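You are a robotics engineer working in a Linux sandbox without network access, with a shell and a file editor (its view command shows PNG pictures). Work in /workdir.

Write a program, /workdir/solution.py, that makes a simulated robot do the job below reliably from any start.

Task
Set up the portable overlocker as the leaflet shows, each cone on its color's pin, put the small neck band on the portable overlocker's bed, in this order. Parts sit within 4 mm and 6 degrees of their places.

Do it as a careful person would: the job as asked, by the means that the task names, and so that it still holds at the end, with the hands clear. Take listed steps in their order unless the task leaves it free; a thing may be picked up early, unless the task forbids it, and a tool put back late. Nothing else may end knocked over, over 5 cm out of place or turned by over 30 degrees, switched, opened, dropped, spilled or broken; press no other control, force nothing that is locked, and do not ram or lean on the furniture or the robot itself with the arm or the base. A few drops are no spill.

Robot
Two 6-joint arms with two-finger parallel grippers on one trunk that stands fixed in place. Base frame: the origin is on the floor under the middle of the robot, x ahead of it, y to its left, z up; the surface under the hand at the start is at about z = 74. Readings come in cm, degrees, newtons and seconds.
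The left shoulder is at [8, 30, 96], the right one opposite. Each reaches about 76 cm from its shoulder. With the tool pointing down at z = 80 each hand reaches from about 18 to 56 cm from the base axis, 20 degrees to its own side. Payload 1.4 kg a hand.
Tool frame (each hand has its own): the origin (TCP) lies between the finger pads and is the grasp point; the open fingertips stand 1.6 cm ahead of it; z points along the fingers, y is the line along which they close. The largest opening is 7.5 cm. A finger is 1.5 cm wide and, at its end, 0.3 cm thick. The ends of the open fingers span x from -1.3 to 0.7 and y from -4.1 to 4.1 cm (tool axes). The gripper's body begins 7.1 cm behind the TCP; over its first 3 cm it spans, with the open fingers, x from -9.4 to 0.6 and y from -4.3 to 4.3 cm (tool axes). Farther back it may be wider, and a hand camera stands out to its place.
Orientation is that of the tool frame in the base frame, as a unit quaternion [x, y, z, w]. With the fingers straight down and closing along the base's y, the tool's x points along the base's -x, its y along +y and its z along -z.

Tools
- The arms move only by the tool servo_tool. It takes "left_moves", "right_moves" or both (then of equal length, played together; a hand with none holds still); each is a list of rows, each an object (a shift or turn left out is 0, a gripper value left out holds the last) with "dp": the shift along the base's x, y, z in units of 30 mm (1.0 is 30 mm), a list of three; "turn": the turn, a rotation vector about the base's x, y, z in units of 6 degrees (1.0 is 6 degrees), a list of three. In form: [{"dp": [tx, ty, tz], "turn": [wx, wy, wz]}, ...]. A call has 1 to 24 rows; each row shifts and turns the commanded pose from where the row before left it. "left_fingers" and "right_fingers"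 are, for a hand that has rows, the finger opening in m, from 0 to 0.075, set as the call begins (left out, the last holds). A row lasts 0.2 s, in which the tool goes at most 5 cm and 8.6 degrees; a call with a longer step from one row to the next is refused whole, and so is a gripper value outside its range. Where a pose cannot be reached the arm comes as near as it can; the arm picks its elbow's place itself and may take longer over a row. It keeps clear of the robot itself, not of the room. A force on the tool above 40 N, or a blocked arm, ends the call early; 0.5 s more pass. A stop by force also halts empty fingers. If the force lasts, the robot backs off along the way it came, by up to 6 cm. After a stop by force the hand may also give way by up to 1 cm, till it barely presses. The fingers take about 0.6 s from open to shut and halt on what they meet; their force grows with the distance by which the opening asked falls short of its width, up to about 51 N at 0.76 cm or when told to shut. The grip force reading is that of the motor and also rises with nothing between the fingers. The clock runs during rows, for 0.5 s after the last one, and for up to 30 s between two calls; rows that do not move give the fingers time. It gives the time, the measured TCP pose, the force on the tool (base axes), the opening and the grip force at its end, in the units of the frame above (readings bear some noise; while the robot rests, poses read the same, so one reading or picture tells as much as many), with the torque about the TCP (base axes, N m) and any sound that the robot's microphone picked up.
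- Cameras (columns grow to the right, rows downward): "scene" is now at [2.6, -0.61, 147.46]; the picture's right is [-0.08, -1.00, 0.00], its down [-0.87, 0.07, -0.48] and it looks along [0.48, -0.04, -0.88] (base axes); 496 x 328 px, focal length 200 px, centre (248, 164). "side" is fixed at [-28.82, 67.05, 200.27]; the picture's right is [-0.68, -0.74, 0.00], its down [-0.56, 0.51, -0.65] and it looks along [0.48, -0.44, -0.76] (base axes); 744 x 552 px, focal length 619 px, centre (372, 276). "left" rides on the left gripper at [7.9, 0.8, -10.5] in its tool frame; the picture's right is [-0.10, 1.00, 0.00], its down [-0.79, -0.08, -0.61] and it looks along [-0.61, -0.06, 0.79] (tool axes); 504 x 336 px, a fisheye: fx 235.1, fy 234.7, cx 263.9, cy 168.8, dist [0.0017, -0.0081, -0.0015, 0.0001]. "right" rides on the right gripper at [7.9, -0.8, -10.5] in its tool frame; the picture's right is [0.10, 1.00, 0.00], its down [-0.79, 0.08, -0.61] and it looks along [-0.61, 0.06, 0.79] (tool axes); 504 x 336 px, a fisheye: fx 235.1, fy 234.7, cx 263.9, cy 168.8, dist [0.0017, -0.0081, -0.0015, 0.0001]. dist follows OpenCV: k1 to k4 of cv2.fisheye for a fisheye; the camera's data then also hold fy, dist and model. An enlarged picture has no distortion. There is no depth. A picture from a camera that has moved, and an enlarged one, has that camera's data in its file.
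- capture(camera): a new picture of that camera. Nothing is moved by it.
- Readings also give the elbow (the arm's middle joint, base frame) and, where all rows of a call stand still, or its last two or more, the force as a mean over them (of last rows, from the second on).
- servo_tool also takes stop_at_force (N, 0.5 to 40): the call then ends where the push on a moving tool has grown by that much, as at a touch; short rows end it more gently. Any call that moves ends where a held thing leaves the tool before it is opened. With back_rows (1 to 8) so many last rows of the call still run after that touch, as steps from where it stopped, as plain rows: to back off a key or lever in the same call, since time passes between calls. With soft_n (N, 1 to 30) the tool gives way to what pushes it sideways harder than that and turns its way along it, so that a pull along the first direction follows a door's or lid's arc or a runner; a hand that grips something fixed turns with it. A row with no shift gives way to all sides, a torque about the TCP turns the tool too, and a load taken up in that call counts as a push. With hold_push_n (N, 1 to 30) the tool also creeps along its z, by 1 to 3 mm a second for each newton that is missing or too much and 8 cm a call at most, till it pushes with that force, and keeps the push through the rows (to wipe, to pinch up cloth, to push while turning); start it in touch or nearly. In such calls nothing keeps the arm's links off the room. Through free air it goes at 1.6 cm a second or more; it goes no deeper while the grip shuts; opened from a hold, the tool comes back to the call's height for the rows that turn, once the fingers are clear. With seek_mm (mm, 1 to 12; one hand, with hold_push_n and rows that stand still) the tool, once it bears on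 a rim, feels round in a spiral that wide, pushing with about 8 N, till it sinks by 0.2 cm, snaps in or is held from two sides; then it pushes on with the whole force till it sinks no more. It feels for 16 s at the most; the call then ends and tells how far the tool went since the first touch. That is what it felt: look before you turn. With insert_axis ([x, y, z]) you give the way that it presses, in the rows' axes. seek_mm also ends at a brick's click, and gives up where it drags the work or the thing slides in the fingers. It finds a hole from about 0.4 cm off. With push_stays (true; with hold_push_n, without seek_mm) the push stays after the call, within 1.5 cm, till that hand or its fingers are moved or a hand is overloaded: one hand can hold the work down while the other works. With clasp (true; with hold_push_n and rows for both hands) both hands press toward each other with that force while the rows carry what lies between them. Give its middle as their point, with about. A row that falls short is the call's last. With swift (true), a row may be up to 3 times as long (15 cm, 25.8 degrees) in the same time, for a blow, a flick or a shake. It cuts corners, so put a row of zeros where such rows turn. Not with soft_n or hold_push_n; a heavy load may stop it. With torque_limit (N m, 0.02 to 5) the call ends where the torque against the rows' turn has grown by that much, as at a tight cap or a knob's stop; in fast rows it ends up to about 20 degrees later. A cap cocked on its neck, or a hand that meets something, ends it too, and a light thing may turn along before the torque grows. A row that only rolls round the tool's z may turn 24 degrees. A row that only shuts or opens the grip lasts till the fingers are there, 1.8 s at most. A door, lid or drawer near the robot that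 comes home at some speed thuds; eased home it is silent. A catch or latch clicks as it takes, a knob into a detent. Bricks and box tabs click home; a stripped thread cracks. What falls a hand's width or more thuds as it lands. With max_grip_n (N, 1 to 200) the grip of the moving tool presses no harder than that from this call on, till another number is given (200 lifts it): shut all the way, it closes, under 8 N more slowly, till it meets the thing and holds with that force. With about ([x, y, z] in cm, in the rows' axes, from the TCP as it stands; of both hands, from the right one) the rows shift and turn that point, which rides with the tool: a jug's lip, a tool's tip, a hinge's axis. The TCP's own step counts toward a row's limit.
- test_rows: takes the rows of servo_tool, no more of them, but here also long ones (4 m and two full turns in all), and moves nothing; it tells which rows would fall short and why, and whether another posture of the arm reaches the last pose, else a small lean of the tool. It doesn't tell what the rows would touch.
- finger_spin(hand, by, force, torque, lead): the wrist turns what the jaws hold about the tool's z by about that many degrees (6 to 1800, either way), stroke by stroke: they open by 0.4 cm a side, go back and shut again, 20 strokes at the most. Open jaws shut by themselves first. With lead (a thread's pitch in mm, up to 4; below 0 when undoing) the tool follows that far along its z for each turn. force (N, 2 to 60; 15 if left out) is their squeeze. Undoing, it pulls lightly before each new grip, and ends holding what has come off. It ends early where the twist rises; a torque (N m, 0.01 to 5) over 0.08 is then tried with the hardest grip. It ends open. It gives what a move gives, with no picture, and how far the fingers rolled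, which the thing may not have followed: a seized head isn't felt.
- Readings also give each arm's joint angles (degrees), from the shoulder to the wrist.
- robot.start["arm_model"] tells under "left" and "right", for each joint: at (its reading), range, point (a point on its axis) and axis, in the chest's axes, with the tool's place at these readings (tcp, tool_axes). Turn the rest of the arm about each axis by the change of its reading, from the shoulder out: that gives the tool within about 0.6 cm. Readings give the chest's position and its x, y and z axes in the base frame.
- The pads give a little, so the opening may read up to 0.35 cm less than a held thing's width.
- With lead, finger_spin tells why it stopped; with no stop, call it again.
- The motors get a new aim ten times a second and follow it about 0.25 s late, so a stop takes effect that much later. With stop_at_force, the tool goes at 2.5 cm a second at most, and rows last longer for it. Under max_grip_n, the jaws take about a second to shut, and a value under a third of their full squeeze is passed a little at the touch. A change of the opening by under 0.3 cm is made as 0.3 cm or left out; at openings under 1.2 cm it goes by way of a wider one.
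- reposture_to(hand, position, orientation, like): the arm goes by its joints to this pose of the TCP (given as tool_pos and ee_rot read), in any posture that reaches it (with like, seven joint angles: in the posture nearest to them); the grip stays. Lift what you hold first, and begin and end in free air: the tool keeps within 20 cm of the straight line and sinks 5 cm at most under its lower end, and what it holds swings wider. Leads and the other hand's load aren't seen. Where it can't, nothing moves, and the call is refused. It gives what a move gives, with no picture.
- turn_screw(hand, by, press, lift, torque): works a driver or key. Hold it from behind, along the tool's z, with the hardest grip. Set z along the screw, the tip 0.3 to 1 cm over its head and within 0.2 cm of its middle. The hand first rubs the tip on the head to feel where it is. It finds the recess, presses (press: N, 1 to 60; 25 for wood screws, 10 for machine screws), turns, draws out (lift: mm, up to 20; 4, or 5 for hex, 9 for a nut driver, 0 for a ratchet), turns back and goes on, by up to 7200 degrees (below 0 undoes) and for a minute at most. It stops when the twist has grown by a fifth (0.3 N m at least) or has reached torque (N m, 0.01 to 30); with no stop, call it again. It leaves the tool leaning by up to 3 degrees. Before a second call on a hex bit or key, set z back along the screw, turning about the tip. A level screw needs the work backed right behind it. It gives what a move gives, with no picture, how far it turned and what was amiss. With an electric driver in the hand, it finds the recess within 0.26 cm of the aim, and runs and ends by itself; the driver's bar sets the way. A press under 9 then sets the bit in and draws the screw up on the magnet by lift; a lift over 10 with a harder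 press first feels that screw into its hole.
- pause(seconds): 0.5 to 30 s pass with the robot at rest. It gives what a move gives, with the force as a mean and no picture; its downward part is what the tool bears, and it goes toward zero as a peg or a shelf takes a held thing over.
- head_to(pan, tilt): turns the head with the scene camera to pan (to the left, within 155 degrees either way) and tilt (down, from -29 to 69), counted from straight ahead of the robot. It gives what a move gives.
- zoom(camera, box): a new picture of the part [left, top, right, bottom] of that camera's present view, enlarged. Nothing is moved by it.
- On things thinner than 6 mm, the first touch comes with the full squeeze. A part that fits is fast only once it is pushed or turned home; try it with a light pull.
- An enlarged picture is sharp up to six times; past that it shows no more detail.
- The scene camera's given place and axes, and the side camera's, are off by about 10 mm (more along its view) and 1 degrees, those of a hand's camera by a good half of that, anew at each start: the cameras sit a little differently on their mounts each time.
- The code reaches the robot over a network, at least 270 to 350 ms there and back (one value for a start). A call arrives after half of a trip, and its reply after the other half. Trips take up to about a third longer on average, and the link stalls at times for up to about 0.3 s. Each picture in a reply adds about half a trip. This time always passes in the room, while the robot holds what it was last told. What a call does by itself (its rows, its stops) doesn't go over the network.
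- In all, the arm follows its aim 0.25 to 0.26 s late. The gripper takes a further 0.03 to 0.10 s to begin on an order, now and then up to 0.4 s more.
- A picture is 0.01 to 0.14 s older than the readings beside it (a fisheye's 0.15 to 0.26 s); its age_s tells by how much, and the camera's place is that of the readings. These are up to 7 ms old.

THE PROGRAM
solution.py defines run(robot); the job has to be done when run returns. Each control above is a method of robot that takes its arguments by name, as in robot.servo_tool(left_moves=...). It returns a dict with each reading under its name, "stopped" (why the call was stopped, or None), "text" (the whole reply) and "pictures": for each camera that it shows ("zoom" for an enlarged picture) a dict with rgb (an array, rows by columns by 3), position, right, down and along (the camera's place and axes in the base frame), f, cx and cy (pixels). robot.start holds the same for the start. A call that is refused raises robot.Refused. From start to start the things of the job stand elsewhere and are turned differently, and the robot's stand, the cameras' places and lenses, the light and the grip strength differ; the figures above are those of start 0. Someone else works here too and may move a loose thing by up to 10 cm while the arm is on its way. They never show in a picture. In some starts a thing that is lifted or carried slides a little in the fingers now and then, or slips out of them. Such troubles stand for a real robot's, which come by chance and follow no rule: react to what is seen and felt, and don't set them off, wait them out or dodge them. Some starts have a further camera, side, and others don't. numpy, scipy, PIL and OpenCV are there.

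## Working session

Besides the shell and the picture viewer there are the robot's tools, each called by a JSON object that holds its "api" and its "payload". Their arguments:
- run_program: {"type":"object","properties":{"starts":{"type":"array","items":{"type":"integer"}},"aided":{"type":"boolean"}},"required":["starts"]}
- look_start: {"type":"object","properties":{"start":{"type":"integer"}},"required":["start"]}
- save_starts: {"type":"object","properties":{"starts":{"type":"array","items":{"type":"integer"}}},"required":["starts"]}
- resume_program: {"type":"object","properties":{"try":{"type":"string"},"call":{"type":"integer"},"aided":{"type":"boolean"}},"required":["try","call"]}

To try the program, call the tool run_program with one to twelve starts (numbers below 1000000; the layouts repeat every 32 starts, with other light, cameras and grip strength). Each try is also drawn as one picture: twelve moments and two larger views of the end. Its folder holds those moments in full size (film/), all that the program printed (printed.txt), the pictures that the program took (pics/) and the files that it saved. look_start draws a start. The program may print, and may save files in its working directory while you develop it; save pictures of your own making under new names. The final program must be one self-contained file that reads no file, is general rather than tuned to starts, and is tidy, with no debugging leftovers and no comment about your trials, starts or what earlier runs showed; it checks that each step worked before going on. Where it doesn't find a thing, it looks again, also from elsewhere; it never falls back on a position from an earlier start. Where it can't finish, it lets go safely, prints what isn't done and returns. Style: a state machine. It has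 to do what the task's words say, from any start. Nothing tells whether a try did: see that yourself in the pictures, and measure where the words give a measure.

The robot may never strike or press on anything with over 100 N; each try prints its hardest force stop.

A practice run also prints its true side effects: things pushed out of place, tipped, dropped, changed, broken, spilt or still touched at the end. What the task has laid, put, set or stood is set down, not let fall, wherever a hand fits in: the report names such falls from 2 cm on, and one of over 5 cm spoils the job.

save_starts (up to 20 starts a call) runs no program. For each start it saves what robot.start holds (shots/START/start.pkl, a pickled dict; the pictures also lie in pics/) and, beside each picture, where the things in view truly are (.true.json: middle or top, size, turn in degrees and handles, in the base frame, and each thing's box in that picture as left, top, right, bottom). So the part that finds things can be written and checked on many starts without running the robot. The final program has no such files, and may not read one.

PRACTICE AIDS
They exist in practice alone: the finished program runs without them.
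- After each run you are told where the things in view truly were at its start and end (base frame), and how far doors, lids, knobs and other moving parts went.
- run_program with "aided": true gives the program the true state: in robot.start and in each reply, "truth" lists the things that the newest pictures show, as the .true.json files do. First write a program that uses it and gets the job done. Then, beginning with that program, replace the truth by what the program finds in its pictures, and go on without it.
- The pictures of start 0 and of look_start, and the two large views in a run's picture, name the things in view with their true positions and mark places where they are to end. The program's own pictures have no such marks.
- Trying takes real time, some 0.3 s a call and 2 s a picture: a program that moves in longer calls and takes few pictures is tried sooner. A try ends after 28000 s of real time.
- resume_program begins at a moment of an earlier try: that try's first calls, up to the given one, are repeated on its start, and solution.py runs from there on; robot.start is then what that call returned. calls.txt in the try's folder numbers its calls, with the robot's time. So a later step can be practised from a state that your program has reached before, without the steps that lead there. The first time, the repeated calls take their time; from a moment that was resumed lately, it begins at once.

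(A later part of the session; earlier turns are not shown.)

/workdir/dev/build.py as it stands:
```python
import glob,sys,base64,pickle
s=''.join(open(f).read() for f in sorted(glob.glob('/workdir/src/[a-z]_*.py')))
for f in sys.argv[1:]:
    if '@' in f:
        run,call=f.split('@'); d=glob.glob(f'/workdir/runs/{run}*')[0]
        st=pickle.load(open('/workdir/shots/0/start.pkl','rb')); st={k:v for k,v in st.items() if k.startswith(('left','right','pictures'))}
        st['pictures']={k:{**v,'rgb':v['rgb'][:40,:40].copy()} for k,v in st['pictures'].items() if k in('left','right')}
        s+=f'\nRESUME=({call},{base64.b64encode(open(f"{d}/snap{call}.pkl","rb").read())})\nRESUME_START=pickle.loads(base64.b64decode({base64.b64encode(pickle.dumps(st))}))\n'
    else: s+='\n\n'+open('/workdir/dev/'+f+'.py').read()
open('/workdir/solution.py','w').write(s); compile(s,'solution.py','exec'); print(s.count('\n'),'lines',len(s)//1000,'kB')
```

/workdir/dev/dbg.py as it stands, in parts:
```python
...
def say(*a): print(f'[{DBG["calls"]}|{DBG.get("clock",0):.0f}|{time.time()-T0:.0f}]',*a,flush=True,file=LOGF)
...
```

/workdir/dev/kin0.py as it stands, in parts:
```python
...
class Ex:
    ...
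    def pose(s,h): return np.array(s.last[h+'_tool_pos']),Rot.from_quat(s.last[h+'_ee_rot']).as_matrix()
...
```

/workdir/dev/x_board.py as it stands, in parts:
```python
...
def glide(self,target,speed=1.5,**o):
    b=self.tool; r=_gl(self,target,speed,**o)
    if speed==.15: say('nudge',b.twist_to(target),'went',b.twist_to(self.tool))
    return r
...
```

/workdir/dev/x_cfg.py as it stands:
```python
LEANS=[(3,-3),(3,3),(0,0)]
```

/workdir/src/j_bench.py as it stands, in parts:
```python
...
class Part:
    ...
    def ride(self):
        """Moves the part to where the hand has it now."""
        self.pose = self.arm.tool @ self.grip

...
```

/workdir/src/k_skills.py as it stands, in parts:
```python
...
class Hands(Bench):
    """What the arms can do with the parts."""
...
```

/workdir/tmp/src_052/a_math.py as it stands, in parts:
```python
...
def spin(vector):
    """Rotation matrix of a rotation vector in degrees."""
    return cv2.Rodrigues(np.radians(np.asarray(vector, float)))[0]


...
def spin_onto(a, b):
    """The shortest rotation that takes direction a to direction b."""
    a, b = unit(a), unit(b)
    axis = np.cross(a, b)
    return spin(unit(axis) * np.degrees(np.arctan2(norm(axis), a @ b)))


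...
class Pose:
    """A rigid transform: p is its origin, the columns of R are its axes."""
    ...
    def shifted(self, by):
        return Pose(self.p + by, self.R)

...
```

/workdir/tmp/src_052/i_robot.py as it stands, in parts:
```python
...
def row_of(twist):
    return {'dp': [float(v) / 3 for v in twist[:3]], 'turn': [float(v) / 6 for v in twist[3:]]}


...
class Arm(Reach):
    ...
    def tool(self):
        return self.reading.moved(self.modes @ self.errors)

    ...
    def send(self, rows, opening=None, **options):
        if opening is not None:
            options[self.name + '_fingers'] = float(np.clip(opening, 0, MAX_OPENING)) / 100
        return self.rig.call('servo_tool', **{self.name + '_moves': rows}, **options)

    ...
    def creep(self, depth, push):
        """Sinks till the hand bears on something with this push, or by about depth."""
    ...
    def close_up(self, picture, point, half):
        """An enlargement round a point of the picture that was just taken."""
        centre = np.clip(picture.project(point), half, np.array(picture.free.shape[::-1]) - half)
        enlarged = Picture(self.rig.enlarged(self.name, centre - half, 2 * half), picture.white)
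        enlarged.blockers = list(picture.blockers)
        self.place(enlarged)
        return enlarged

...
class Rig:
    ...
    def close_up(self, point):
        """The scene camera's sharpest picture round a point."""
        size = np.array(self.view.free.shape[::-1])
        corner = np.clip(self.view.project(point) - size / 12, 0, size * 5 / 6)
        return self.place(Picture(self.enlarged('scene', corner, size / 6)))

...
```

```bash
cd /workdir; cat src/i_robot.py src/d_models.py; cat dev/x_board.py; ls runs | tail -15
```

```text
# --------------------------------------------------------------------------- driving the robot

STILL = {'dp': [0, 0, 0]}
MAX_ROWS = 24
GUARD = 25  # N; a force that the joints' friction does not feign
CREEP = 0.04  # cm a row for each newton of push
PANORAMA_SCALE = 3


class Setback(Exception):
    """A step did not work as planned."""


def row_of(twist):
    return {'dp': [float(v) / 3 for v in twist[:3]], 'turn': [float(v) / 6 for v in twist[3:]]}


def exposed_like(whole, tile):
    """The pixels of an enlarged picture, made as bright as they are in the whole one."""
    rgb, scale = np.asarray(tile['rgb'], np.float32), tile['f'] / whole.f[0]
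    warp = np.c_[scale * np.eye(2), np.array([tile['cx'], tile['cy']]) - 0.5 - scale * whole.c]
    model = cv2.warpAffine(whole.image, warp, rgb.shape[1::-1], borderMode=cv2.BORDER_REPLICATE)
    wanted, present = (cv2.GaussianBlur(image.mean(2), (0, 0), 25) + 1 for image in (model, rgb))
    return np.clip(rgb * (wanted / present)[..., None], 0, 255).astype(np.uint8)


class Arm(Reach):
    """An arm with its gripper and camera."""

    def __init__(self, rig, name, side):
        super().__init__(side)
        self.rig, self.name, self.joints = rig, name, None
        self.note(rig.robot.start)
        self.mount = self.given_mount = self.reading.inv() @ Picture(rig.robot.start['pictures'][name]).given
        self.white, self.calibrated = None, False
        self.exit = None  # the pose to which the hand draws back from close quarters

    def note(self, reply):
        """Takes over the readings; what was learnt of the last posture fades as the arm leaves it."""
        turn = Rotation.from_quat(reply[self.name + '_ee_rot']).as_matrix()
        self.reading = Pose(reply[self.name + '_tool_pos'], turn)
        self.opening, self.force = reply[self.name + '_opening'], np.array(reply[self.name + '_force'])
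        before, self.joints = self.joints, joints_for(self.side, self.reading.p, self.reading.R)[0][0]
        if before is not None and norm(self.joints - before) > 0.15:
            fading = np.ones(len(self.errors))
            fading[-6:] = 0.97 * np.exp(-norm(self.joints - before) / 30)
            self.errors = self.errors * fading
            self.doubt = self.doubt * np.outer(fading, fading) + np.diag(1 - fading ** 2)

    @property
    def modes(self):
        return Posture(self.side, self.joints).error_modes()[0]

    @property
    def tool(self):
        return self.reading.moved(self.modes @ self.errors)

    def bodies(self):
        """The hand, and the links with the camera, where they are now."""
        centres, radii = self.balls(self.joints, self.opening)
        chosen = np.r_[:len(LINK_RADII), -5:0]
        return [Body(hand_shapes(round(self.opening, 1)), self.tool), Body([Balls(centres[0, chosen], radii[chosen])])]

    def send(self, rows, opening=None, **options):
        if opening is not None:
            options[self.name + '_fingers'] = float(np.clip(opening, 0, MAX_OPENING)) / 100
        return self.rig.call('servo_tool', **{self.name + '_moves': rows}, **options)

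    def fingers(self, opening, **options):
        return self.send([STILL] * 3, opening, **options)

    def follow(self, path, speed):
        """Runs along joint waypoints at about speed cm a row, slower at ends and bends; tells if the hand arrived."""
        fine = np.vstack([a + np.outer(np.arange(50) / 50, b - a) for a, b in zip(path, path[1:])] + [path[-1]])
        posture = Posture(self.side, fine)
        turns = np.linalg.norm(spin_of(posture.R[1:] @ posture.R[:-1].transpose(0, 2, 1)), axis=1)
        shifts, bending = np.linalg.norm(np.diff(posture.p, axis=0), axis=1), np.abs(np.diff(fine[:, :3], axis=0)).max(1)
        steps = np.max([shifts, turns / 2, bending / 1.8], axis=0) / speed
        done = np.cumsum(steps) - steps / 2
        legs = np.diff(posture.p[::50], axis=0)
        bends = [done[50 * k] for k in range(1, len(legs)) if angle_between(legs[k - 1], legs[k]) > 40]
        steps = steps / np.clip(np.sqrt(np.abs(done[:, None] - [0, *bends, steps.sum()]).min(1) / 1.5), 0.35, 1)
        clock = np.r_[0, np.cumsum(steps)]
        ticks = np.linspace(0, clock[-1], int(clock[-1]) + 2)[1:]
        posture = Posture(self.side, np.array([np.interp(ticks, clock, column) for column in fine.T]).T)
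        poses = [Pose(p, R) for p, R in zip(posture.p, posture.R)]
        for batch in np.array_split(np.arange(len(poses)), -(-len(poses) // MAX_ROWS)):
            stops = [self.reading] + [poses[k] for k in batch]
            reply = self.send([row_of(a.twist_to(b)) for a, b in zip(stops, stops[1:])])
            miss = self.reading.twist_to(stops[-1])
            if reply['stopped']:
                reached = np.argmin([norm(pose.p - self.reading.p) for pose in stops])
                self.exit = stops[max(reached - 3, 0)].moved(self.modes @ self.errors)
            if reply['stopped'] or norm(miss[:3]) > 1.5 or norm(miss[3:]) > 4:
                return False
        return True

    def posture_for(self, target):
        """The joint readings at which the true tool is at the target."""
        joints, room = self.joints_to(target.p[None], target.R[None])
        if room[0] < -2:
            raise Setback('out of reach of the %s arm' % self.name)
        return joints[0]

    def twist_to(self, target):
        """The change of the reading that brings the true tool to the target."""
        posture = Posture(self.side, self.posture_for(target))
        return self.reading.twist_to(Pose(posture.p[0], posture.R[0]))

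    def glide(self, target, speed=1.5, **options):
        """Goes straight to the target at speed cm a row."""
        twist = self.twist_to(target)
        count = min(int(max(norm(twist[:3]), norm(twist[3:]) / 2.5) / speed) + 1, MAX_ROWS)
        return self.send([row_of(twist / count)] * count, **options)

    def settle(self, target):
        """Glides to the target, and again while the hand lies off; tells if it got there."""
        for _ in range(3):
            if self.glide(target, stop_at_force=GUARD)['stopped']:
                return False
            if norm(self.tool.p - target.p) < 0.2:
                break
        return norm(self.tool.p - target.p) < 0.7

    def creep(self, depth, push):
        """Sinks till the hand bears on something with this push, or by about depth."""
        floor, sunk = self.tool.p[2] - depth, np.inf
        while sunk > 0.1 and self.tool.p[2] > floor:
            before = self.tool.p[2]
            count = int(np.clip((before - floor) / (CREEP * push), 6, MAX_ROWS))
            self.send([STILL] * count, hold_push_n=push, insert_axis=[0, 0, -1])
            sunk = before - self.tool.p[2]

    def picture(self):
        """A picture of the hand's camera, taken when the arm has come to rest."""
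        place = self.reading(self.given_mount.p)
        for _ in range(4):
            picture = Picture(self.rig.call('capture', camera=self.name)['pictures'][self.name], self.white)
            if norm(picture.given.p - place) < 0.08:
                break
            place = picture.given.p
            self.rig.call('pause', seconds=0.5)
        picture.blockers = [self.bodies()[0], *self.rig.other(self).bodies()]
        self.place(picture)
        return picture

    def close_up(self, picture, point, half):
        """An enlargement round a point of the picture that was just taken."""
        centre = np.clip(picture.project(point), half, np.array(picture.free.shape[::-1]) - half)
        enlarged = Picture(self.rig.enlarged(self.name, centre - half, 2 * half), picture.white)
        enlarged.blockers = list(picture.blockers)
        self.place(enlarged)
        return enlarged

    def place(self, picture):
        """Gives a picture that was taken in the present posture its true place."""
        picture.pose = (picture.given @ self.given_mount.inv()).moved(self.modes @ self.errors) @ self.mount
        picture.blockers[0] = self.bodies()[0]

    def find_mount(self, picture):
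        """Finds from the fingers' outline where the camera truly sits; tells how well that fitted."""
        picture.pose, blockers, picture.blockers = self.given_mount, picture.blockers, []
        fit = fit_pose(Body(finger_edges(self.opening)), [picture], spread(0.55, 0.4), pivot=self.given_mount.p)
        picture.blockers = blockers
        return fit.quality, fit.pose.inv() @ self.given_mount

    def learn(self, picture, landmark, others):
        """Corrects the error modes by how a body of known place lies in the hand's picture; a poor fit widens the doubt."""
        modes, tool, best, needed = self.modes, self.tool, None, 0.3
        for doubt in (self.doubt, self.doubt + 0.08 * np.eye(len(self.doubt))):
            span = modes @ doubt @ modes.T
            unsure = np.trace(span[:3, :3]) > 0.15 or np.trace(span[3:, 3:]) > 0.8
            fit = fit_pose(landmark, [picture], span, others, tool.p, search=unsure)
            if fit.quality > needed and fit.agreed > (35 if unsure else 25):
                best = fit, doubt, span
            if fit.quality > 0.6:
                break
            needed = max(fit.quality + 0.1, 0.35)
        if not best:
            return 0.0
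        fit, doubt, span = best
        link = doubt @ modes.T
        self.errors = self.errors + link @ np.linalg.solve(span, tool.twist_to(landmark.pose @ fit.pose.inv() @ tool))
        self.doubt = doubt - link @ fit.information @ np.linalg.solve(np.eye(6) + span @ fit.information, link.T)
        self.place(picture)
        return fit.quality


class Rig:
    """The robot's arms and its scene camera."""

    def __init__(self, robot):
        self.robot = robot
        self.arms = [Arm(self, 'left', 1), Arm(self, 'right', -1)]
        self.askew = Pose()  # the scene camera's true pose in its given one
        self.view = None  # its last whole picture

    def other(self, arm):
        return self.arms[arm is self.arms[0]]

    def call(self, control, **arguments):
        reply = getattr(self.robot, control)(**arguments)
        if 'left_tool_pos' in reply:
            for arm in self.arms:
                arm.note(reply)
        return reply

    def enlarged(self, camera, corner, size):
        return self.call('zoom', camera=camera, box=[float(v) for v in np.r_[corner, corner + size]])['pictures']['zoom']

    def place(self, picture):
        """Gives a picture of the scene camera its true place, and the arms that stand in its way."""
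        picture.pose = picture.given @ self.askew
        picture.blockers = [body for arm in self.arms for body in arm.bodies()]
        return picture

    def close_up(self, point):
        """The scene camera's sharpest picture round a point."""
        size = np.array(self.view.free.shape[::-1])
        corner = np.clip(self.view.project(point) - size / 12, 0, size * 5 / 6)
        return self.place(Picture(self.enlarged('scene', corner, size / 6)))

    def panorama(self, points):
        """One sharp picture of the scene camera that holds these points, put together from enlarged ones."""
        whole = self.view = self.place(Picture(self.call('capture', camera='scene')['pictures']['scene']))
        pixels, size = whole.project(points), np.array(whole.free.shape[::-1])
        low, high = np.clip(pixels.min(0), 0, size), np.clip(pixels.max(0), 0, size)
        tile = size / PANORAMA_SCALE
        counts = np.clip(np.ceil((high - low) / tile - 0.1), 1, PANORAMA_SCALE).astype(int)
        corner = np.clip((low + high - counts * tile) / 2, 0, size - counts * tile)
        tiles = [[self.enlarged('scene', corner + tile * (column, row), tile) for column in range(counts[0])]
                 for row in range(counts[1])]
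        rgb = np.vstack([np.hstack([exposed_like(whole, t) for t in row]) for row in tiles])
        return self.place(Picture({**tiles[0][0], 'rgb': rgb}))


# --------------------------------------------------------------------------- the things of the job

# The overlocker's frame lies on the table under the tree's socket, with x along the row of pins.
PINS = {'blue': 12.2, 'green': 5.2, 'red': -5.2, 'yellow': -12.2}
PLATE_TOP, PIN_TOP, SOCKET_TOP, BASE_TOP, BED_TOP = 3.5, 11.0, 6.7, 2.2, 9.5
MACHINE_MIDDLE, TRAY = np.array([0, -12, 5.0]), (9.66, -29.7)


def machine_shapes():
    shapes = [
        Box((-16.07, 15.8), (-4.65, 3.88), (0, PLATE_TOP), 0.27, 'white'),
        Box((-16.08, 16.0), (-26.95, -4.78), (0.5, 2.36), 0.4, 'teal', 0.7, foot=0.5),
        Box((-10.23, 0.97), (-26.45, -7.23), (BASE_TOP, BED_TOP), 0.27, 'white', crease=0.3),
        Hull([(x, y, z) for x in (1, 15.8) for y, z in ((-16, 2), (-5, 2), (-5, 8), (-5.8, 10), (-8, 10.9), (-16, 10.9))]),
        Box((1.1, 15.86), (-26.65, -15.8), (BASE_TOP, BED_TOP), 0.3, 'white', 0.5, foot=0),
        Hull([(x, y, z) for x in (0.98, 16) for y, z in ((-26.8, 8.9), (-26.8, 9.6), (-26, 11.2), (-24, 12.6), (-15.7, 12.6), (-15.7, 8.9))]),
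        Box((4.1, 16.1), (-23.0, -15.8), (7, 25.6), 1.7, 'white', 0.3, foot=0),
        Box((-3.72, 4.14), (-22.96, -16.05), (16.7, 25.54), 0.6, 'teal', foot=1),
        Box((-2.6, 0.3), (-23.4, -17.8), (BED_TOP, 10.6), weight=0),
        Box((-1.8, 0.3), (-21.3, -17.8), (BED_TOP, 16.7), weight=0),
        Box((5, 15), (-24.6, -23), (20.5, 23.5), weight=0),
        Box((16, 17.9), (-23, -16), (9, 16), weight=0),
        Lathe(*TRAY, [(0.53, 0.8), (0.53, 2.15), (0.43, 2.25)], 'teal', foot=0.5, core=(5.44, 2.2)),
        Patch(*TRAY, 2.26, 0.26, 'lit', 0.4, (5.44, 2.2), mouth=True),
        Wire([(-9.9, -26.5, 2.35), (0.7, -26.5, 2.35)], unit(Z + 0.6 * Y), 'teal'),
        Wire([(1.4, -26.7, 2.35), (15.5, -26.7, 2.35)], unit(Z + 0.6 * Y), 'teal'),
        Box((-1.09, 1.09), (-1.09, 1.09), (PLATE_TOP, SOCKET_TOP), 0, 'grey', crease=0.5, step=0.2, foot=1),
        Patch(0, 0, SOCKET_TOP, 0.05, 'dark', core=(0.5, 0.5))]
    for colour, x in PINS.items():
        shapes += [Patch(x, 0, PLATE_TOP, 3.28, colour, step=0.3),
                   Lathe(x, 0, [(0.29, PLATE_TOP), (0.29, PIN_TOP - 0.2), (0.15, PIN_TOP)], colour, foot=0, step=0.3)]
    return shapes + [Lathe(-13.15, y, [(0.3, BASE_TOP), (0.3, 3.6)], 'metal', 0.5, foot=0) for y in (-23, -11)]


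def cone_shapes(colour):
    return [Lathe(0, 0, [(2.75, 1.05), (2.84, 1.55), (2.05, 9.8), (1.67, 10.39)], colour, foot=0.5),
            Lathe(0, 0, [(1.29, 10.39), (1.15, 11.3)], 'white', 0.6),
            Lathe(0, 0, [(2.33, 0), (2.3, 1.05)], 'white', 0.3),
            Patch(0, 0, 11.3, 0.84, 'dark', 0.6), Patch(0, 0, -0.01, 1.97, 'lit', facing=-1, mouth=True)]


def holder_shapes():
    return [Lathe(0, 0, [(2.39, 0), (2.39, 0.4)], 'grey', crease=0.7, foot=0.7),
            Lathe(0, 0, [(1.74, 0.4), (1.52, 3.0), (1.2, 3.4)], 'grey', crease=0.5, foot=0),
            Patch(0, 0, 3.4, 0.36, 'dark'), Patch(0, 0, 0.41, 1.75, 'lit', 0.6, mouth=True)]


def extension_shapes():
    return [Box((-9.6, 9.6), (-2.75, 2.75), (0, 7.3), 0.35, 'white', crease=0.3)]


def catcher_shapes():
    core = (4.92, 1.67)
    shell = Lathe(0, 0, [(0.28, 0), (0.49, 0.09), (0.58, 0.3), (0.58, 4)], 'grey', core=core)
    shell.solid = False
    return [shell, Patch(0, 0, 4.01, 0.32, 'lit', 0.7, core, mouth=True), Patch(0, 0, 4.01, 0.56, 'lit', 0.5, core),
            Box((-5.1, 5.1), (-1.85, 1.85), (0, 0.25), weight=0),
            *(Box((-5.2, 5.2), (2.0 * s, 2.25 * s), (0.4, 4), weight=0) for s in (1, -1)),
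            *(Box((5.25 * s, 5.5 * s), (-1.95, 1.95), (0.4, 4), weight=0) for s in (1, -1))]


def tree_shapes():
    return [Lathe(0, 0, [(0.01, 0), (0.1, 0.3)], 'metal', step=0.15, core=(0.38, 0.38)),
            Box((-0.49, 0.49), (-0.49, 0.49), (0.3, 3.4), 0.05, 'metal', foot=0, step=0.15),
            Lathe(0, 0, [(0.45, 3.4), (0.45, 13.9)], 'metal', 0.5, foot=0),
            Lathe(0, 0, [(0.74, 13.9), (0.74, 16.1)], 'grey'),
            Lathe(0, 0, [(0.3, 16.1), (0.3, 27.4)], 'metal', 0.3, foot=0),
            Box((-13.2, 13.2), (-0.7, 0.7), (27.4, 28.4), 0.25, 'pale', foot=1),
            Box((-12.7, 12.7), (-0.1, 0.1), (26.4, 27.4), weight=0)]


def block_shapes():
    """The block that the tree stands in at first, in the tree's frame."""
    return [Box((-2, 2), (-2, 2), (0, 3.2), weight=0)]


def band_shapes():
    return [Box((-8.2, 8.2), (-3.45, 3.45), (0, 0.22), 0, 'grey', foot=1)]
_pl=Hands.plumb
def plumb(self,part,foot,seat=None):
    _pl(self,part,foot,seat)
    if not seat and LEANS:
        v=np.array(LEANS.pop(0),float); foot=part.pose.p; arm=part.arm; b=arm.tool
        if v.any(): arm.glide(Pose(foot,spin(np.cross(Z,np.r_[v,0])))@Pose(-foot)@arm.tool,0.3); part.ride(); say('LEANT',v,b.twist_to(arm.tool))
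Hands.plumb=plumb
_do=Hands.draw_out
def draw_out(self,part,way):
    try: _do(self,part,way)
    finally: say('BOARD',[(t['centre'],t['tilt'],t['yaw']) for t in DBG['truth'] if 'fittings' in t['name']])
Hands.draw_out=draw_out
_chk=Job.check
def check(self):
    _chk(self); return State.END
Job.check=check
_gl=Arm.glide
def glide(self,target,speed=1.5,**o):
    b=self.tool; r=_gl(self,target,speed,**o)
    if speed==.15: say('nudge',b.twist_to(target),'went',b.twist_to(self.tool))
    return r
Arm.glide=glide
052_start122
052_start123
053_start121
054_start123
055_start121
056_start121
057_start124
057_start125
057_start126
057_start127
057_start128
057_start129
058_start127
059_start127
060_start127
```

```bash
cd /workdir; ls runs/060_start127 runs/060_start127/film; ls runs/060_start127/pics | tail -40; tail -80 runs/060_start127/printed.txt | cut -c1-260
```

```text
runs/060_start127:
calls.txt
film
film.png
fits.pkl
log.txt
o0501_tree0.jpg
o0506_tree0.jpg
o0511_tree0.jpg
o0511_tree1.jpg
o0511_tree2.jpg
o0515_tree0.jpg
o0515_tree1.jpg
o0515_tree2.jpg
o0519_tree0.jpg
o0519_tree1.jpg
o0519_tree2.jpg
o0535_survey.jpg
o0541_tree0.jpg
o0545_tree0.jpg
o0550_tree0.jpg
o0550_tree1.jpg
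o0550_tree2.jpg
o0554_tree0.jpg
o0554_tree1.jpg
o0554_tree2.jpg
o0558_tree0.jpg
o0558_tree1.jpg
o0558_tree2.jpg
o0562_tree0.jpg
o0562_tree1.jpg
o0562_tree2.jpg
o0580_survey.jpg
o0587_survey.jpg
o0594_survey.jpg
pics
printed.txt
snap496.pkl
snap535.pkl
snap580.pkl
snap587.pkl
snap594.pkl
solution.py

runs/060_start127/film:
00_856s.png
01_905s.png
02_905s.png
03_924s.png
04_975s.png
05_975s.png
06_1003s.png
07_1003s.png
08_1027s.png
09_1046s.png
10_1046s.png
11_1049s.png
627_zoom.json
627_zoom.png
628_zoom.json
628_zoom.png
629_zoom.json
629_zoom.png
630_zoom.json
630_zoom.png
631_zoom.json
631_zoom.png
632_zoom.json
632_zoom.png
633_scene.json
633_scene.png
634_zoom.json
634_zoom.png
635_zoom.json
635_zoom.png
636_zoom.json
636_zoom.png
637_zoom.json
637_zoom.png
638_zoom.json
638_zoom.png
639_zoom.json
639_zoom.png
640_scene.json
640_scene.png
641_zoom.json
641_zoom.png
642_zoom.json
642_zoom.png
643_zoom.json
643_zoom.png
644_zoom.json
644_zoom.png
645_zoom.json
645_zoom.png
646_zoom.json
646_zoom.png
setback: the thread tree sticks in its stand
setback: the thread tree sticks in its stand
setback: no way to bring the thread tree to its place
setback: no way to bring the thread tree to its place
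setback: no way to bring the thread tree to its place
not done: thread tree, neck band
real 196s, cpu 85s, 594 calls, 334 MB
```

```bash
cd /workdir; cat src/f_parts.py; sed -n 1,400p dev/dbg.py | head -150
```

```text
# --------------------------------------------------------------------------- how each thing is taken

SHUT = 0.12  # fingers closer than this hold nothing
BOX_FALLS = (90 * X, 180 * X, 90 * Y)  # on its side, on its top, on its end


class Grasp:
    """A tool pose in a part's frame; the fingers meet it at width and come with gap to spare on each side.

    Its cost counts always, its sway only when the part is seated with it. One that tips lets a leaning part down as it opens.
    As it leaves a part that has play in its seat, the hand shuns the shapes which that may sweep.
    """

    def __init__(self, spot, R, width, cost, gap=1.0, finger_point=(-0.1, 0, 1.1), sway=0.0, tips=False, shuns=()):
        self.pose = Pose(spot - R @ finger_point, R)
        self.width, self.cost, self.sway, self.tips, self.shuns = width, cost, sway, tips, shuns
        self.opening = min(width + 2 * gap, MAX_OPENING)

    def holds(self, opening):
        return max(self.width - 0.8, SHUT) < opening < self.width + 0.8

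    def at(self, pose):
        """The same grasp as it truly came about."""
        other = copy(self)
        other.pose = pose
        return other


class Kind:
    """What all parts of one sort have in common.

    It is known by the shape that shows most of its colour; falls are the turns by which it may lie otherwise than upright.
    A part with a stand cannot stand upright without it; one that is let go with its lean falls upright.
    A holed one has nothing but two holes in its underside to tell that from its top.
    """

    def __init__(self, shapes, turns, grasps, lift, squeeze, showy=0, falls=(), lean=None, stand=None, soft=False, holed=False):
        self.body, self.grasps, self.lift, self.squeeze = Body(shapes), grasps, lift, squeeze
        self.round, self.boxy, self.stand, self.soft, self.holed = turns > 2, falls is BOX_FALLS, stand, soft, holed
        self.symmetries = about(2, np.arange(turns) * 360 / turns)
        low, high = self.body.bounds()
        self.middle, self.skin = (low + high) / 2, skin_points(self.body)
        self.showy, self.colour = shapes[showy], shapes[showy].colour.replace('pale', 'white')
        self.mark = (self.showy.low + self.showy.high) / 2
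        self.rests = [self.touching(turn) for turn in (0 * X, *falls)]
        self.leans = [self.touching(lean * X)] if lean else []

    def touching(self, turn):
        """The pose in which the part, so turned, touches the level zero."""
        R = spin(turn)
        return Pose(-min(self.skin @ R[2]) * Z, R)

    def settled(self, pose):
        """How the part lies after it is let go on the table in this pose."""
        foot = min(pose(self.skin), key=lambda point: point[2])
        return Pose(foot, spin_onto(pose.R[:, 2], Z)) @ Pose(-foot) @ pose if 10 < pose.tilt < 60 else pose

    def unspun(self, covariance, pose):
        """The covariance of a pose without the turn that does not show on a round part."""
        flat = turned(np.diag([1, 1, 1, 1, 1, 0.01 if self.round else 1]), pose.R)
        return flat @ covariance @ flat

    def rolled(self, pose, angle):
        """The pose turned about the part's long middle line."""
        return pose @ Pose(self.middle, spin(angle * X)) @ Pose(-self.middle)

    def turnings(self, rest, step):
        """The distinct orientations of a rest, in steps about the vertical."""
        period = 360 if 1 < rest.tilt < 179 else step if self.round else 180
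        return about(2, np.arange(0, period, step)) @ rest.R


def skin_points(body):
    """Points spread over the body's edges and sides."""
    eyes = 500 * np.array([X, Y, X + Y, X - Y, Z + 0.01 * X])
    points = np.vstack([s.outline(eye)[:, :3] for s in body.shapes if s.weight for eye in eyes])
    chosen, room = [], np.full(len(points), np.inf)
    while room.max() > 1.1:
        chosen.append(points[room.argmax()])
        room = np.minimum(room, np.linalg.norm(points - chosen[-1], axis=1))
    return np.array(chosen)


def lean_cost(tilt, best):
    return ((tilt - best) / 60) ** 2


def fallen_box_grasps(x, width, height):
    """Across a box that lies on its side, and one that lies on its top."""
    side, top = (90, (x, 1.3 - width / 2, height / 2), height), (180, (0, 0, 2.3), width)
    return [Grasp(spot, spin(turn * X) @ aimed(yaw, tilt), span, 1.5 + lean_cost(tilt, 0) / 2, 0.9, (-0.2, 0, FINGER_TIP))
            for yaw, turn, spot, span in ((0, *side), (180, *side), (0, *top)) for tilt in range(-50, 51, 10)]


def holder_kind():
    grasps = [Grasp(1.75 * Z, aimed(0, tilt), 3.3, lean_cost(tilt, 15), 0.9) for tilt in range(-90, 91, 10)]
    grasps += [Grasp(0.15 * Z, aimed(0, tilt), 4.75, 2.0, 0.9) for tilt in range(130, 231, 20)]
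    return Kind(holder_shapes(), 36, grasps, 3.0, 15, 1, falls=(110.6 * X, 180 * X), lean=38)


def cone_kind(colour):
    grasps = [Grasp(height * Z, aimed(0, tilt), width, lean_cost(tilt, 25) + cost, 0.9)
              for height, width, cost in ((7.6, 4.5, 0), (5.2, 4.95, 0.5)) for tilt in range(-80, 91, 10)]
    grasps += [Grasp(height * Z, aimed(0, sign * tilt), width, 1.5 + tilt / 100, 0.9)
               for height, width in ((5.2, 4.95), (3.4, 5.3)) for tilt in range(100, 151, 10) for sign in (1, -1)]
    return Kind(cone_shapes(colour), 36, grasps, 3.0, 20, falls=(95.5 * X,))


def extension_kind():
    grasps = [Grasp((x, 0, 6.2), aimed(0, tilt), 5.5, lean_cost(tilt, 10) + abs(x) / 2, 0.9,
                    (0.6 if tilt >= 0 else -0.45, 0, FINGER_TIP))
              for x in (0, -2) for tilt in range(-40, 51, 10)]
    grasps += [Grasp((-6, 0, 3.65), aimed(0, tilt), 5.5, 1.5, 0.9) for tilt in range(60, 121, 15)]
    return Kind(extension_shapes(), 2, grasps + fallen_box_grasps(0, 5.5, 7.3), 3.0, 45, falls=BOX_FALLS, lean=25, holed=True)


def catcher_kind():
    grasps = [Grasp((x, y, 2.8), aimed(0, tilt), 0.25, lean_cost(tilt, 15) + abs(x) / 6, 0.7)
              for x in (0, -1.5, -3) for y in (-2.12, 2.12) for tilt in range(-40, 61, 10)]
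    grasps += [Grasp((x, y, 2.9), aimed(90, tilt), 0.25, lean_cost(tilt, 15) + 0.8 + abs(y) / 2, 0.7)
               for x in (-5.37, 5.37) for y in (0, -0.5) for tilt in range(-40, 51, 5)]
    grasps += [Grasp((x, y, 2.9), aimed(90, tilt), 0.25, 1.5 + y, 2.4, tips=True)
               for x in (-5.37, 5.37) for y in (0.4, 0.8) for tilt in range(19, 30, 2)]
    return Kind(catcher_shapes(), 2, grasps + fallen_box_grasps(-5.0, 4.5, 4.0), 3.0, 30, falls=BOX_FALLS, lean=30)


def tree_kind():
    play = [Box((-14, 14), (-2.5, 2.5), (27.2, 30)), Box((-13.5, 13.5), (-1.2, 1.2), (26.4, 27.4))]  # what the bar may sweep
    grasps = [Grasp((x, 0, 27.9), aimed(0, tilt), 1.4, lean_cost(tilt, 30) + abs(x) / 3, 1.1, (-0.3, 0, 0.8), 4.0)
              for x in (0, -2.6) for tilt in range(-40, 81, 10)]
    grasps += [Grasp(height * Z, aimed(yaw, tilt), width, lean_cost(tilt, 70) + cost, 1.0, (-0.4, 0, depth), shuns=play)
               for height, width, depth, cost in ((15.0, 1.45, 0.3, 0), (11.0, 0.9, 0.7, 0.5))
               for yaw in range(0, 180, 10) for tilt in (55, 62, 69, 76, 83, 90)]
    return Kind(tree_shapes(), 2, grasps, 5.5, 45, 5, falls=(90 * X,), stand=block_shapes())


def band_kind():
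    grasps = [Grasp(0.5 * Z, aimed(0, tilt), 0.6, lean_cost(tilt, 0), 3.4, (0.6 if tilt >= 0 else -0.45, 0, FINGER_TIP))
              for tilt in range(-30, 41, 10)]
    return Kind(band_shapes(), 2, grasps, 6.0, 45, soft=True)
import pickle,time,traceback,os
np.set_printoptions(suppress=True,precision=2,linewidth=200)
T0=time.time(); DBG={'n':0,'truth':None,'calls':0}; LOGF=open('log.txt','w')
def say(*a): print(f'[{DBG["calls"]}|{DBG.get("clock",0):.0f}|{time.time()-T0:.0f}]',*a,flush=True,file=LOGF)
_call=Rig.call
def call(self,control,**kw):
    try: r=_call(self,control,**kw)
    except Exception as e: say('REFUSED',control,e); raise
    DBG['calls']+=1; DBG['clock']=r.get('clock',DBG.get('clock',0))
    if r.get('truth') and r.get('pictures'): DBG['truth']=r['truth']
    if r.get('stopped'): say('STOPPED',str(r['stopped'])[:110])
    if 'sound' in r.get('text','').lower(): say('SOUND',[l for l in r['text'].split('\n') if 'sound' in l.lower()])
    DBG['last']=r
    return r
Rig.call=call
def overlay(pic,bodies,tag,others=(),scale=2):
    im=cv2.resize((255*(pic.rgb[...,::-1]/255.)**.75).astype(np.uint8),None,fx=scale,fy=scale,interpolation=cv2.INTER_CUBIC)
    for b in bodies:
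        e=Edges(pic,b,[o for o in bodies if o is not b]+list(others),b.pose.p)
        for u,w in zip(e.pixels,e.crease):
            cv2.circle(im,tuple(np.round(((u+.5)*scale-.5)*8).astype(int)),6,(255,255,0) if w else (255,0,255),-1,cv2.LINE_AA,3)
    cv2.imwrite(f'o{DBG["calls"]:04d}_{tag}.jpg',im,[1,85])
def true_machine():
    for t in DBG['truth'] or []:
        if 'top' in t: DBG['M']=upright(t['top'],t['yaw'])@Pose((11,17,-9.5))
    return DBG.get('M')
def versus(bench,part):
    M=true_machine()
    if M is None: return ''
    mine=bench.machine.pose.local(part.middle); C=[t for t in DBG['truth'] if t['name'].split()[-1]==part.name.split()[-1] and 'centre' in t]
    if not C: return 'untold'
    t=min(C,key=lambda t:norm(M.local(t['centre'])-mine))
    return f"err {mine-M.local(t['centre'])} true tilt {t.get('tilt')} yaw {t.get('yaw')}"
_refit=Bench.refit
def refit(self,part,pictures,cov,search=True,widen=False,pivot=None):
    b=part.pose; q=_refit(self,part,pictures,cov,search,widen,pivot); d=b.twist_to(part.pose)
    say(f'refit {part.name} q{q:.2f} at',self.machine.pose.local(part.pose.p),f't{part.pose.tilt:.1f} y{part.pose.yaw:.1f} d{norm(d[:3]):.2f}/{norm(d[3:]):.1f}',versus(self,part))
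    for i,p in enumerate(pictures): overlay(p,[part.body,self.machine],part.name.split()[-1]+str(i),self.things(part))
    return q
Bench.refit=refit
_learn=Arm.learn
def learn(self,pic,lm,others):
    b=self.tool; f=_learn(self,pic,lm,others); d=b.twist_to(self.tool)
    if f<.5 or norm(d[:3])>.3 or norm(d[3:])>.6 or not self.calibrated: say(f'learn {self.name} q{f:.2f} n{DBG["fit"].agreed:.0f}',d if f else '')
    if not self.calibrated: overlay(pic,[lm],'cal',others,1)
    return f
Arm.learn=learn
_fm=Arm.find_mount
def fm(self,pic):
    q,m=_fm(self,pic); say(f'mount {self.name} q{q:.2f}',self.given_mount.twist_to(m),pic.white); return q,m
Arm.find_mount=fm
_survey=Bench.survey
def survey(self,*a):
    p=_survey(self,*a); overlay(p,[self.machine]+[q.body for q in self.parts if q.pose],'survey',scale=1)
    lost=[q.name for q in self.parts if not q.pose]; say('survey M',self.machine.pose.p,f'{self.machine.pose.yaw:.1f}','lost',lost,'heaps',len(self.heaps))
    return p
Bench.survey=survey
_ex=Bench.examine
def examine(self,part):
    b=part.pose; _ex(self,part); say('examined',b(part.kind.middle),f't{b.tilt:.0f} ->',part.middle,f't{part.pose.tilt:.0f} z',part.pose.R[:,2],versus(self,part))
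Bench.examine=examine
_sh=shows_holes
def shows_holes(p,pose):
    r=_sh(p,pose); say('holes',r,f'facing {unit(p.pose.p-pose.p)@pose.R[:,2]:.2f}'); overlay(p,[Body(extension_shapes(),pose)],'under'); return r
_lower=Hands.lower
def lower(self,part,goal,force,least):
    b=goal.local(part.pose.p); h=_lower(self,part,goal,force,least); say(f'lower F{force} from {b} h {h:.2f}',goal.local(part.pose.p)[:2],part.arm.force.round()); return h
Hands.lower=lower
_grip=Hands.grip
def grip(self,part,arm,grasp,hold):
    try: _grip(self,part,arm,grasp,hold)
    finally: say('grip',arm.opening,'of',grasp.width)
Hands.grip=grip
_follow=Arm.follow
def follow(self,path,speed):
    ok=_follow(self,path,speed)
    if not ok: say('MISS joints',self.joints,'path',np.round(path).astype(int).tolist(),txt(DBG['last']))
    return ok
Arm.follow=follow
_bring=Bench.bring
def bring(self,part,tool):
    t=time.process_time(); _bring(self,part,tool); d=part.arm.tool.p-tool.p; t=time.process_time()-t
    if norm(d[:2])>.8 or t>3: say('bring aside',d,f'{t:.0f}s')
Bench.bring=bring
def traced(name):
    f=getattr(Job,name)
    def g(self):
        if name not in('plan','survey'): say('==',name.upper(),self.step.name)
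        try: r=f(self)
        except Setback as e: say('!! SETBACK',e); raise
        if name=='plan' and r not in(State.SEARCH,State.EXAMINE):
            l=self.leg; d=lambda s:s and f'{s.cost:.1f}(t{angle_between(s.tool.R[:,2],-Z):.0f} h{heading(s.tool.R[:,2]):.0f})'
            say(f'== PLAN {self.step.name} {l.cost:.1f} {l.arm.name} w{l.grasp.width}',self.part.pose.p,d(l.pick),d(l.place),'final' if l.final else f'via {l.target.p} {l.target.yaw:.0f}/{l.target.tilt:.0f}','air' if l.taker else '','yield' if self.hands.heaps_yield else '')
        return r
    setattr(Job,name,g)
for _s in State:
    if _s is not State.END: traced(_s.name.lower())
def txt(r): return (r['text'].split('clock')[0]+'|'+r['text'].split('head pan')[1][20:]).replace('\n',' ')[:600]
FITS=[]; _fit=fit_pose
def fit_pose(body,pictures,covariance,others=(),pivot=None,search=True,thorough=False):
    pics=[(int(p.rgb.sum()),p.pose,p.white,list(p.blockers)) for p in pictures]
    f=DBG['fit']=_fit(body,pictures,covariance,others,pivot,search,thorough)
    if pictures[0].rgb.shape[1]<600 and len(FITS)<400: FITS.append(dict(call=DBG['calls'],pics=pics,body=body,cov=covariance,others=list(others),pivot=pivot,search=search,fit=f,truth=DBG['truth']))
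    return f
def dump():
    import sys,types
    m=types.ModuleType(__name__); m.__dict__.update(globals()); sys.modules[__name__]=m
    pickle.dump(FITS,open('fits.pkl','wb'))
_run=run
def run(robot):
    try: _run(robot)
    finally: dump(); print(f'real {time.time()-T0:.0f}s, cpu {time.process_time():.0f}s, {DBG["calls"]} calls, {__import__("resource").getrusage(0).ru_maxrss>>10} MB')
SETBACKS_A_STEP=int(5)
import io,base64
def snapshot(job):
    import sys,types
    m=types.ModuleType(__name__); m.__dict__.update(globals()); sys.modules[__name__]=m
    kinds=[s.kind for s in job.steps]
    class P(pickle.Pickler):
        def persistent_id(s,o):
            if o is job.robot: return 'robot'
            if isinstance(o,Kind): return kinds.index(o)
    with open(f'snap{DBG["calls"]}.pkl','wb') as f: P(f).dump(job.__dict__)
def restore(job,data):
    kinds=[s.kind for s in job.steps]; robot=job.robot
    class U(pickle.Unpickler):
        def persistent_load(s,k): return robot if k=='robot' else kinds[k]
        def find_class(s,m,n): return globals()[n] if n in globals() and not m.startswith(('numpy','scipy','builtins','copyreg')) else super().find_class(m,n)
    job.__dict__.update(U(io.BytesIO(data)).load())
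_plan=Job.plan
def plan(self):
    snapshot(self); return _plan(self)
Job.plan=plan
RESUME=None
_init=Job.__init__
def init(self,robot):
    if RESUME is None: return _init(self,robot)
    class Fake: start=RESUME_START
    _init(self,Fake); self.robot=robot; restore(self,base64.b64decode(RESUME[1])); DBG['calls']=RESUME[0]
    Job.start=lambda self:State.PLAN
Job.__init__=init
```

```bash
cd /workdir; cat runs/060_start127/log.txt | cut -c1-230; sed -n 560,582p runs/060_start127/calls.txt | cut -c1-220
```

```text
[496|0|7] == PLAN thread tree 1.6 right w1.45 [ 57.64 -46.58  74.62] 1.0(t75 h45) 0.6(t76 h50) final  
[496|0|7] == APPROACH thread tree
[501|874|14] refit thread tree q0.90 at [  8.88 -56.23   1.06] t1.5 y-4.3 d0.46/1.5 err [0.16 0.01 0.26] true tilt 2 yaw -5.0
[501|874|14] == GRASP thread tree
[506|880|18] refit thread tree q0.86 at [  8.79 -56.15   1.07] t1.9 y-4.3 d0.12/0.4 err [0.15 0.04 0.26] true tilt 2 yaw -5.0
[508|884|19] grip 1.41 of 1.45
[511|884|22] refit thread tree q0.69 at [  8.72 -56.22   1.07] t0.9 y-3.3 d0.13/1.7 err [-0.21  0.12  0.27] true tilt 2 yaw -5.0
[512|888|24] nudge [-0.2  -0.16 -0.    0.61 -0.77  0.  ] went [-0.17 -0.21 -0.03  0.31 -0.69  0.  ]
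[515|888|26] refit thread tree q0.70 at [  8.86 -56.3    1.08] t0.4 y-2.9 d0.26/0.4 err [-0.15  0.    0.28] true tilt 2 yaw -5.0
[516|892|28] nudge [ 0.01 -0.11 -0.    0.44  0.03  0.  ] went [-0.01 -0.17 -0.01  0.33  0.21 -0.16]
[519|892|31] refit thread tree q0.69 at [  8.89 -56.31   1.08] t0.2 y-2.8 d0.29/0.4 err [-0.13  0.02  0.28] true tilt 2 yaw -5.0
[520|897|33] LEANT [ 3. -3.] [ 1.   -0.84  0.03  1.88  1.11  0.58]
[524|908|43] lower F3 from [-1.   -0.29  4.29] h 0.21 [-0.41 -0.23] [-0. -1.  2.]
[526|911|45] BOARD [([57.0, -40.4, 80.1], 4, -96.0)]
[526|911|45] !! SETBACK the thread tree sticks in its stand
[526|911|45] == RECOVER thread tree
[535|924|59] survey M [48.9   9.64 74.  ] -0.0 lost [] heaps 3
[535|924|66] == PLAN thread tree 2.1 right w1.45 [ 56.99 -47.13  75.11] 1.1(t76 h43) 0.6(t76 h50) final  
[535|924|66] == APPROACH thread tree
[541|948|76] refit thread tree q0.92 at [  8.99 -57.31   1.04] t1.2 y-5.2 d1.03/3.3 err [ 0.04 -0.06  0.24] true tilt 2 yaw -5.0
[541|948|76] == GRASP thread tree
[545|953|79] refit thread tree q0.84 at [  9.03 -57.2    1.01] t1.3 y-5.2 d0.12/0.3 err [ 0.1  -0.01  0.2 ] true tilt 2 yaw -5.0
[547|958|81] grip 1.41 of 1.45
[550|958|84] refit thread tree q0.70 at [  8.95 -56.89   1.  ] t2.2 y-5.4 d0.32/0.9 err [-0.14  0.14  0.19] true tilt 2 yaw -5.0
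[551|962|87] nudge [ 0.44  0.43  0.01 -1.67  1.72 -0.  ] went [ 0.4   0.33 -0.05 -1.44  1.48  0.17]
[554|962|90] refit thread tree q0.68 at [  9.04 -56.97   1.01] t0.8 y-4.4 d0.22/1.1 err [-0.22  0.22  0.21] true tilt 0 yaw -5.0
[555|966|91] nudge [ 0.19 -0.1  -0.    0.4   0.74 -0.  ] went [ 0.13  0.02  0.02  0.02  0.71 -0.22]
[558|966|94] refit thread tree q0.70 at [  9.37 -57.26   1.01] t1.0 y-3.3 d0.35/1.5 err [-0.11  0.01  0.21] true tilt 1 yaw -5.0
[559|971|95] nudge [ 0.2  -0.19 -0.    0.74  0.79 -0.  ] went [ 0.26 -0.23 -0.    0.86  1.34  0.14]
[562|971|98] refit thread tree q0.66 at [  9.11 -57.05   1.01] t1.1 y-3.5 d0.17/0.6 err [-0.14  0.12  0.21] true tilt 3 yaw -5.0
[563|975|100] nudge [-0.28  0.16  0.01 -0.62 -1.09  0.  ] went [-0.27  0.15  0.01 -0.42 -1.41  0.32]
[564|977|101] LEANT [3. 3.] [ 0.83  0.82  0.02 -3.27  2.25 -0.09]
[570|993|120] lower F3 from [-0.88 -0.95  4.16] h 0.22 [-0.19 -0.52] [-0. -1.  1.]
[572|996|122] BOARD [([57.2, -40.8, 79.0], 7, -96.0)]
[572|996|122] !! SETBACK the thread tree sticks in its stand
[572|996|122] == RECOVER thread tree
[580|1003|136] survey M [48.9   9.64 74.  ] -0.0 lost [] heaps 3
[580|1003|149] !! SETBACK no way to bring the thread tree to its place
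[580|1003|149] == RECOVER thread tree
[587|1003|159] survey M [48.9   9.64 74.  ] -0.0 lost [] heaps 3
[587|1003|172] !! SETBACK no way to bring the thread tree to its place
[587|1003|172] == RECOVER thread tree
[594|1003|181] survey M [48.9   9.64 74.  ] -0.0 lost [] heaps 3
[594|1003|196] !! SETBACK no way to bring the thread tree to its place
[594|1003|196] == RECOVER thread tree
[594|1003|196] == GIVE_UP thread tree
560 970.9 s zoom
561 971.5 s zoom
562 972.0 s zoom
563 974.9 s servo_tool
564 977.1 s servo_tool
565 979.4 s servo_tool
566 979.7 s zoom
567 985.6 s servo_tool
568 988.4 s servo_tool
569 990.7 s servo_tool
570 992.7 s servo_tool
571 994.4 s servo_tool
572 996.5 s servo_tool
573 1002.8 s servo_tool
574 1003.1 s capture
575 1003.6 s zoom
576 1004.1 s zoom
577 1004.7 s zoom
578 1005.2 s zoom
579 1005.7 s zoom
580 1006.3 s zoom
581 1027.1 s capture
582 1027.7 s zoom
```

View /workdir/runs/060_start127/film.png

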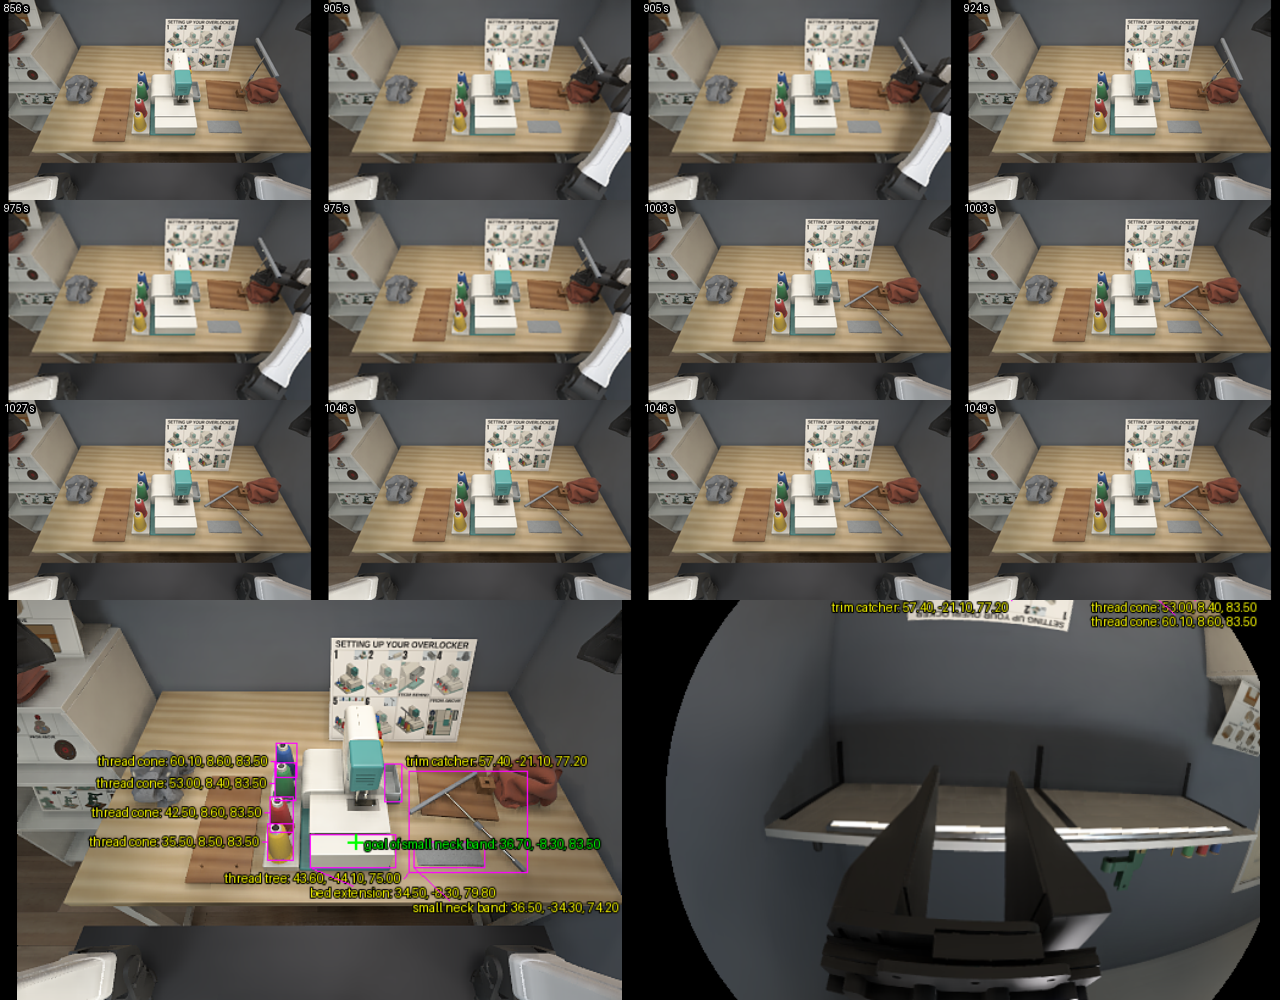

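```bash
cd /workdir; cat > dev/x_rock.py <<'E'
def board():
    return [(t['centre'],t['tilt'],t['yaw']) for t in DBG['truth'] if 'fittings' in t['name']][0]
def tree_truth():
    return [(t['centre'],t['tilt']) for t in DBG['truth'] if 'tree' in t['name'] and 'centre' in t][:1]
def pattern(mode,n=24):
    k=np.arange(n+1); env=np.minimum(1,np.minimum(k,n-k)/1.5)
    if mode=='plain': return np.zeros((n+1,2))
    if mode=='cone': return 2*env[:,None]*np.c_[np.cos(k*np.pi/3),np.sin(k*np.pi/3)]
    if mode=='bar': return 3*env[:,None]*np.c_[np.sin(k*np.pi/3),0*k]
    if mode=='eight': return env[:,None]*np.c_[3*np.sin(k*np.pi/3),2.5*np.sin(k*np.pi/4)]
    if mode=='bar+': return env[:,None]*np.c_[3*np.sin(k*np.pi/3),2+0*k]
def draw_out(self,part,way):
    arm=part.arm; foot=part.pose.p
    say('lean before',part.pose.R[:,2]*57.3,board(),tree_truth())
    righting=spin_onto(part.pose.R[:,2],Z); home=Pose(foot,righting)@Pose(-foot)@arm.tool
    arm.glide(home,0.3); part.ride(); self.rig.close_up(foot); say('righted',board(),tree_truth())
    for v,mode in TRIALS:
        v=np.array(v,float)
        arm.glide(Pose(foot,spin(np.cross(Z,np.r_[v,0])))@Pose(-foot)@home,0.3); part.ride(); self.rig.close_up(foot); b0=board(); t0=tree_truth()
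        P=np.cross(Z,np.c_[pattern(mode),np.zeros(25)])
        z0=arm.tool.p[2]
        arm.send([row_of(np.r_[0,0,1.9/24,d]) for d in np.diff(P,axis=0)],about=[float(c) for c in foot-arm.tool.p]); part.ride()
        self.rig.close_up(foot); b1=board()
        say('TRIAL',v,mode,'UP' if b1[0][2]>b0[0][2]+.25 else 'free',f'rose {arm.tool.p[2]-z0:.1f}',b0,t0,'->',b1)
        arm.glide(home.shifted(.3*Z),0.2); arm.creep(0.5,2); part.ride()
    raise SystemExit
Hands.draw_out=draw_out
_r=run
def run(robot):
    try: _r(robot)
    except SystemExit: pass
E
echo "TRIALS=[(v,m) for v in [(0,0),(2.5,0),(-2.5,0),(0,-2.5),(2,-2)] for m in ('plain','cone','bar','eight','bar+')]" > dev/x_cfg.py; python dev/build.py dbg x_cfg x_rock 057_start127@496
```

```text
2944 lines 26427 kB
```

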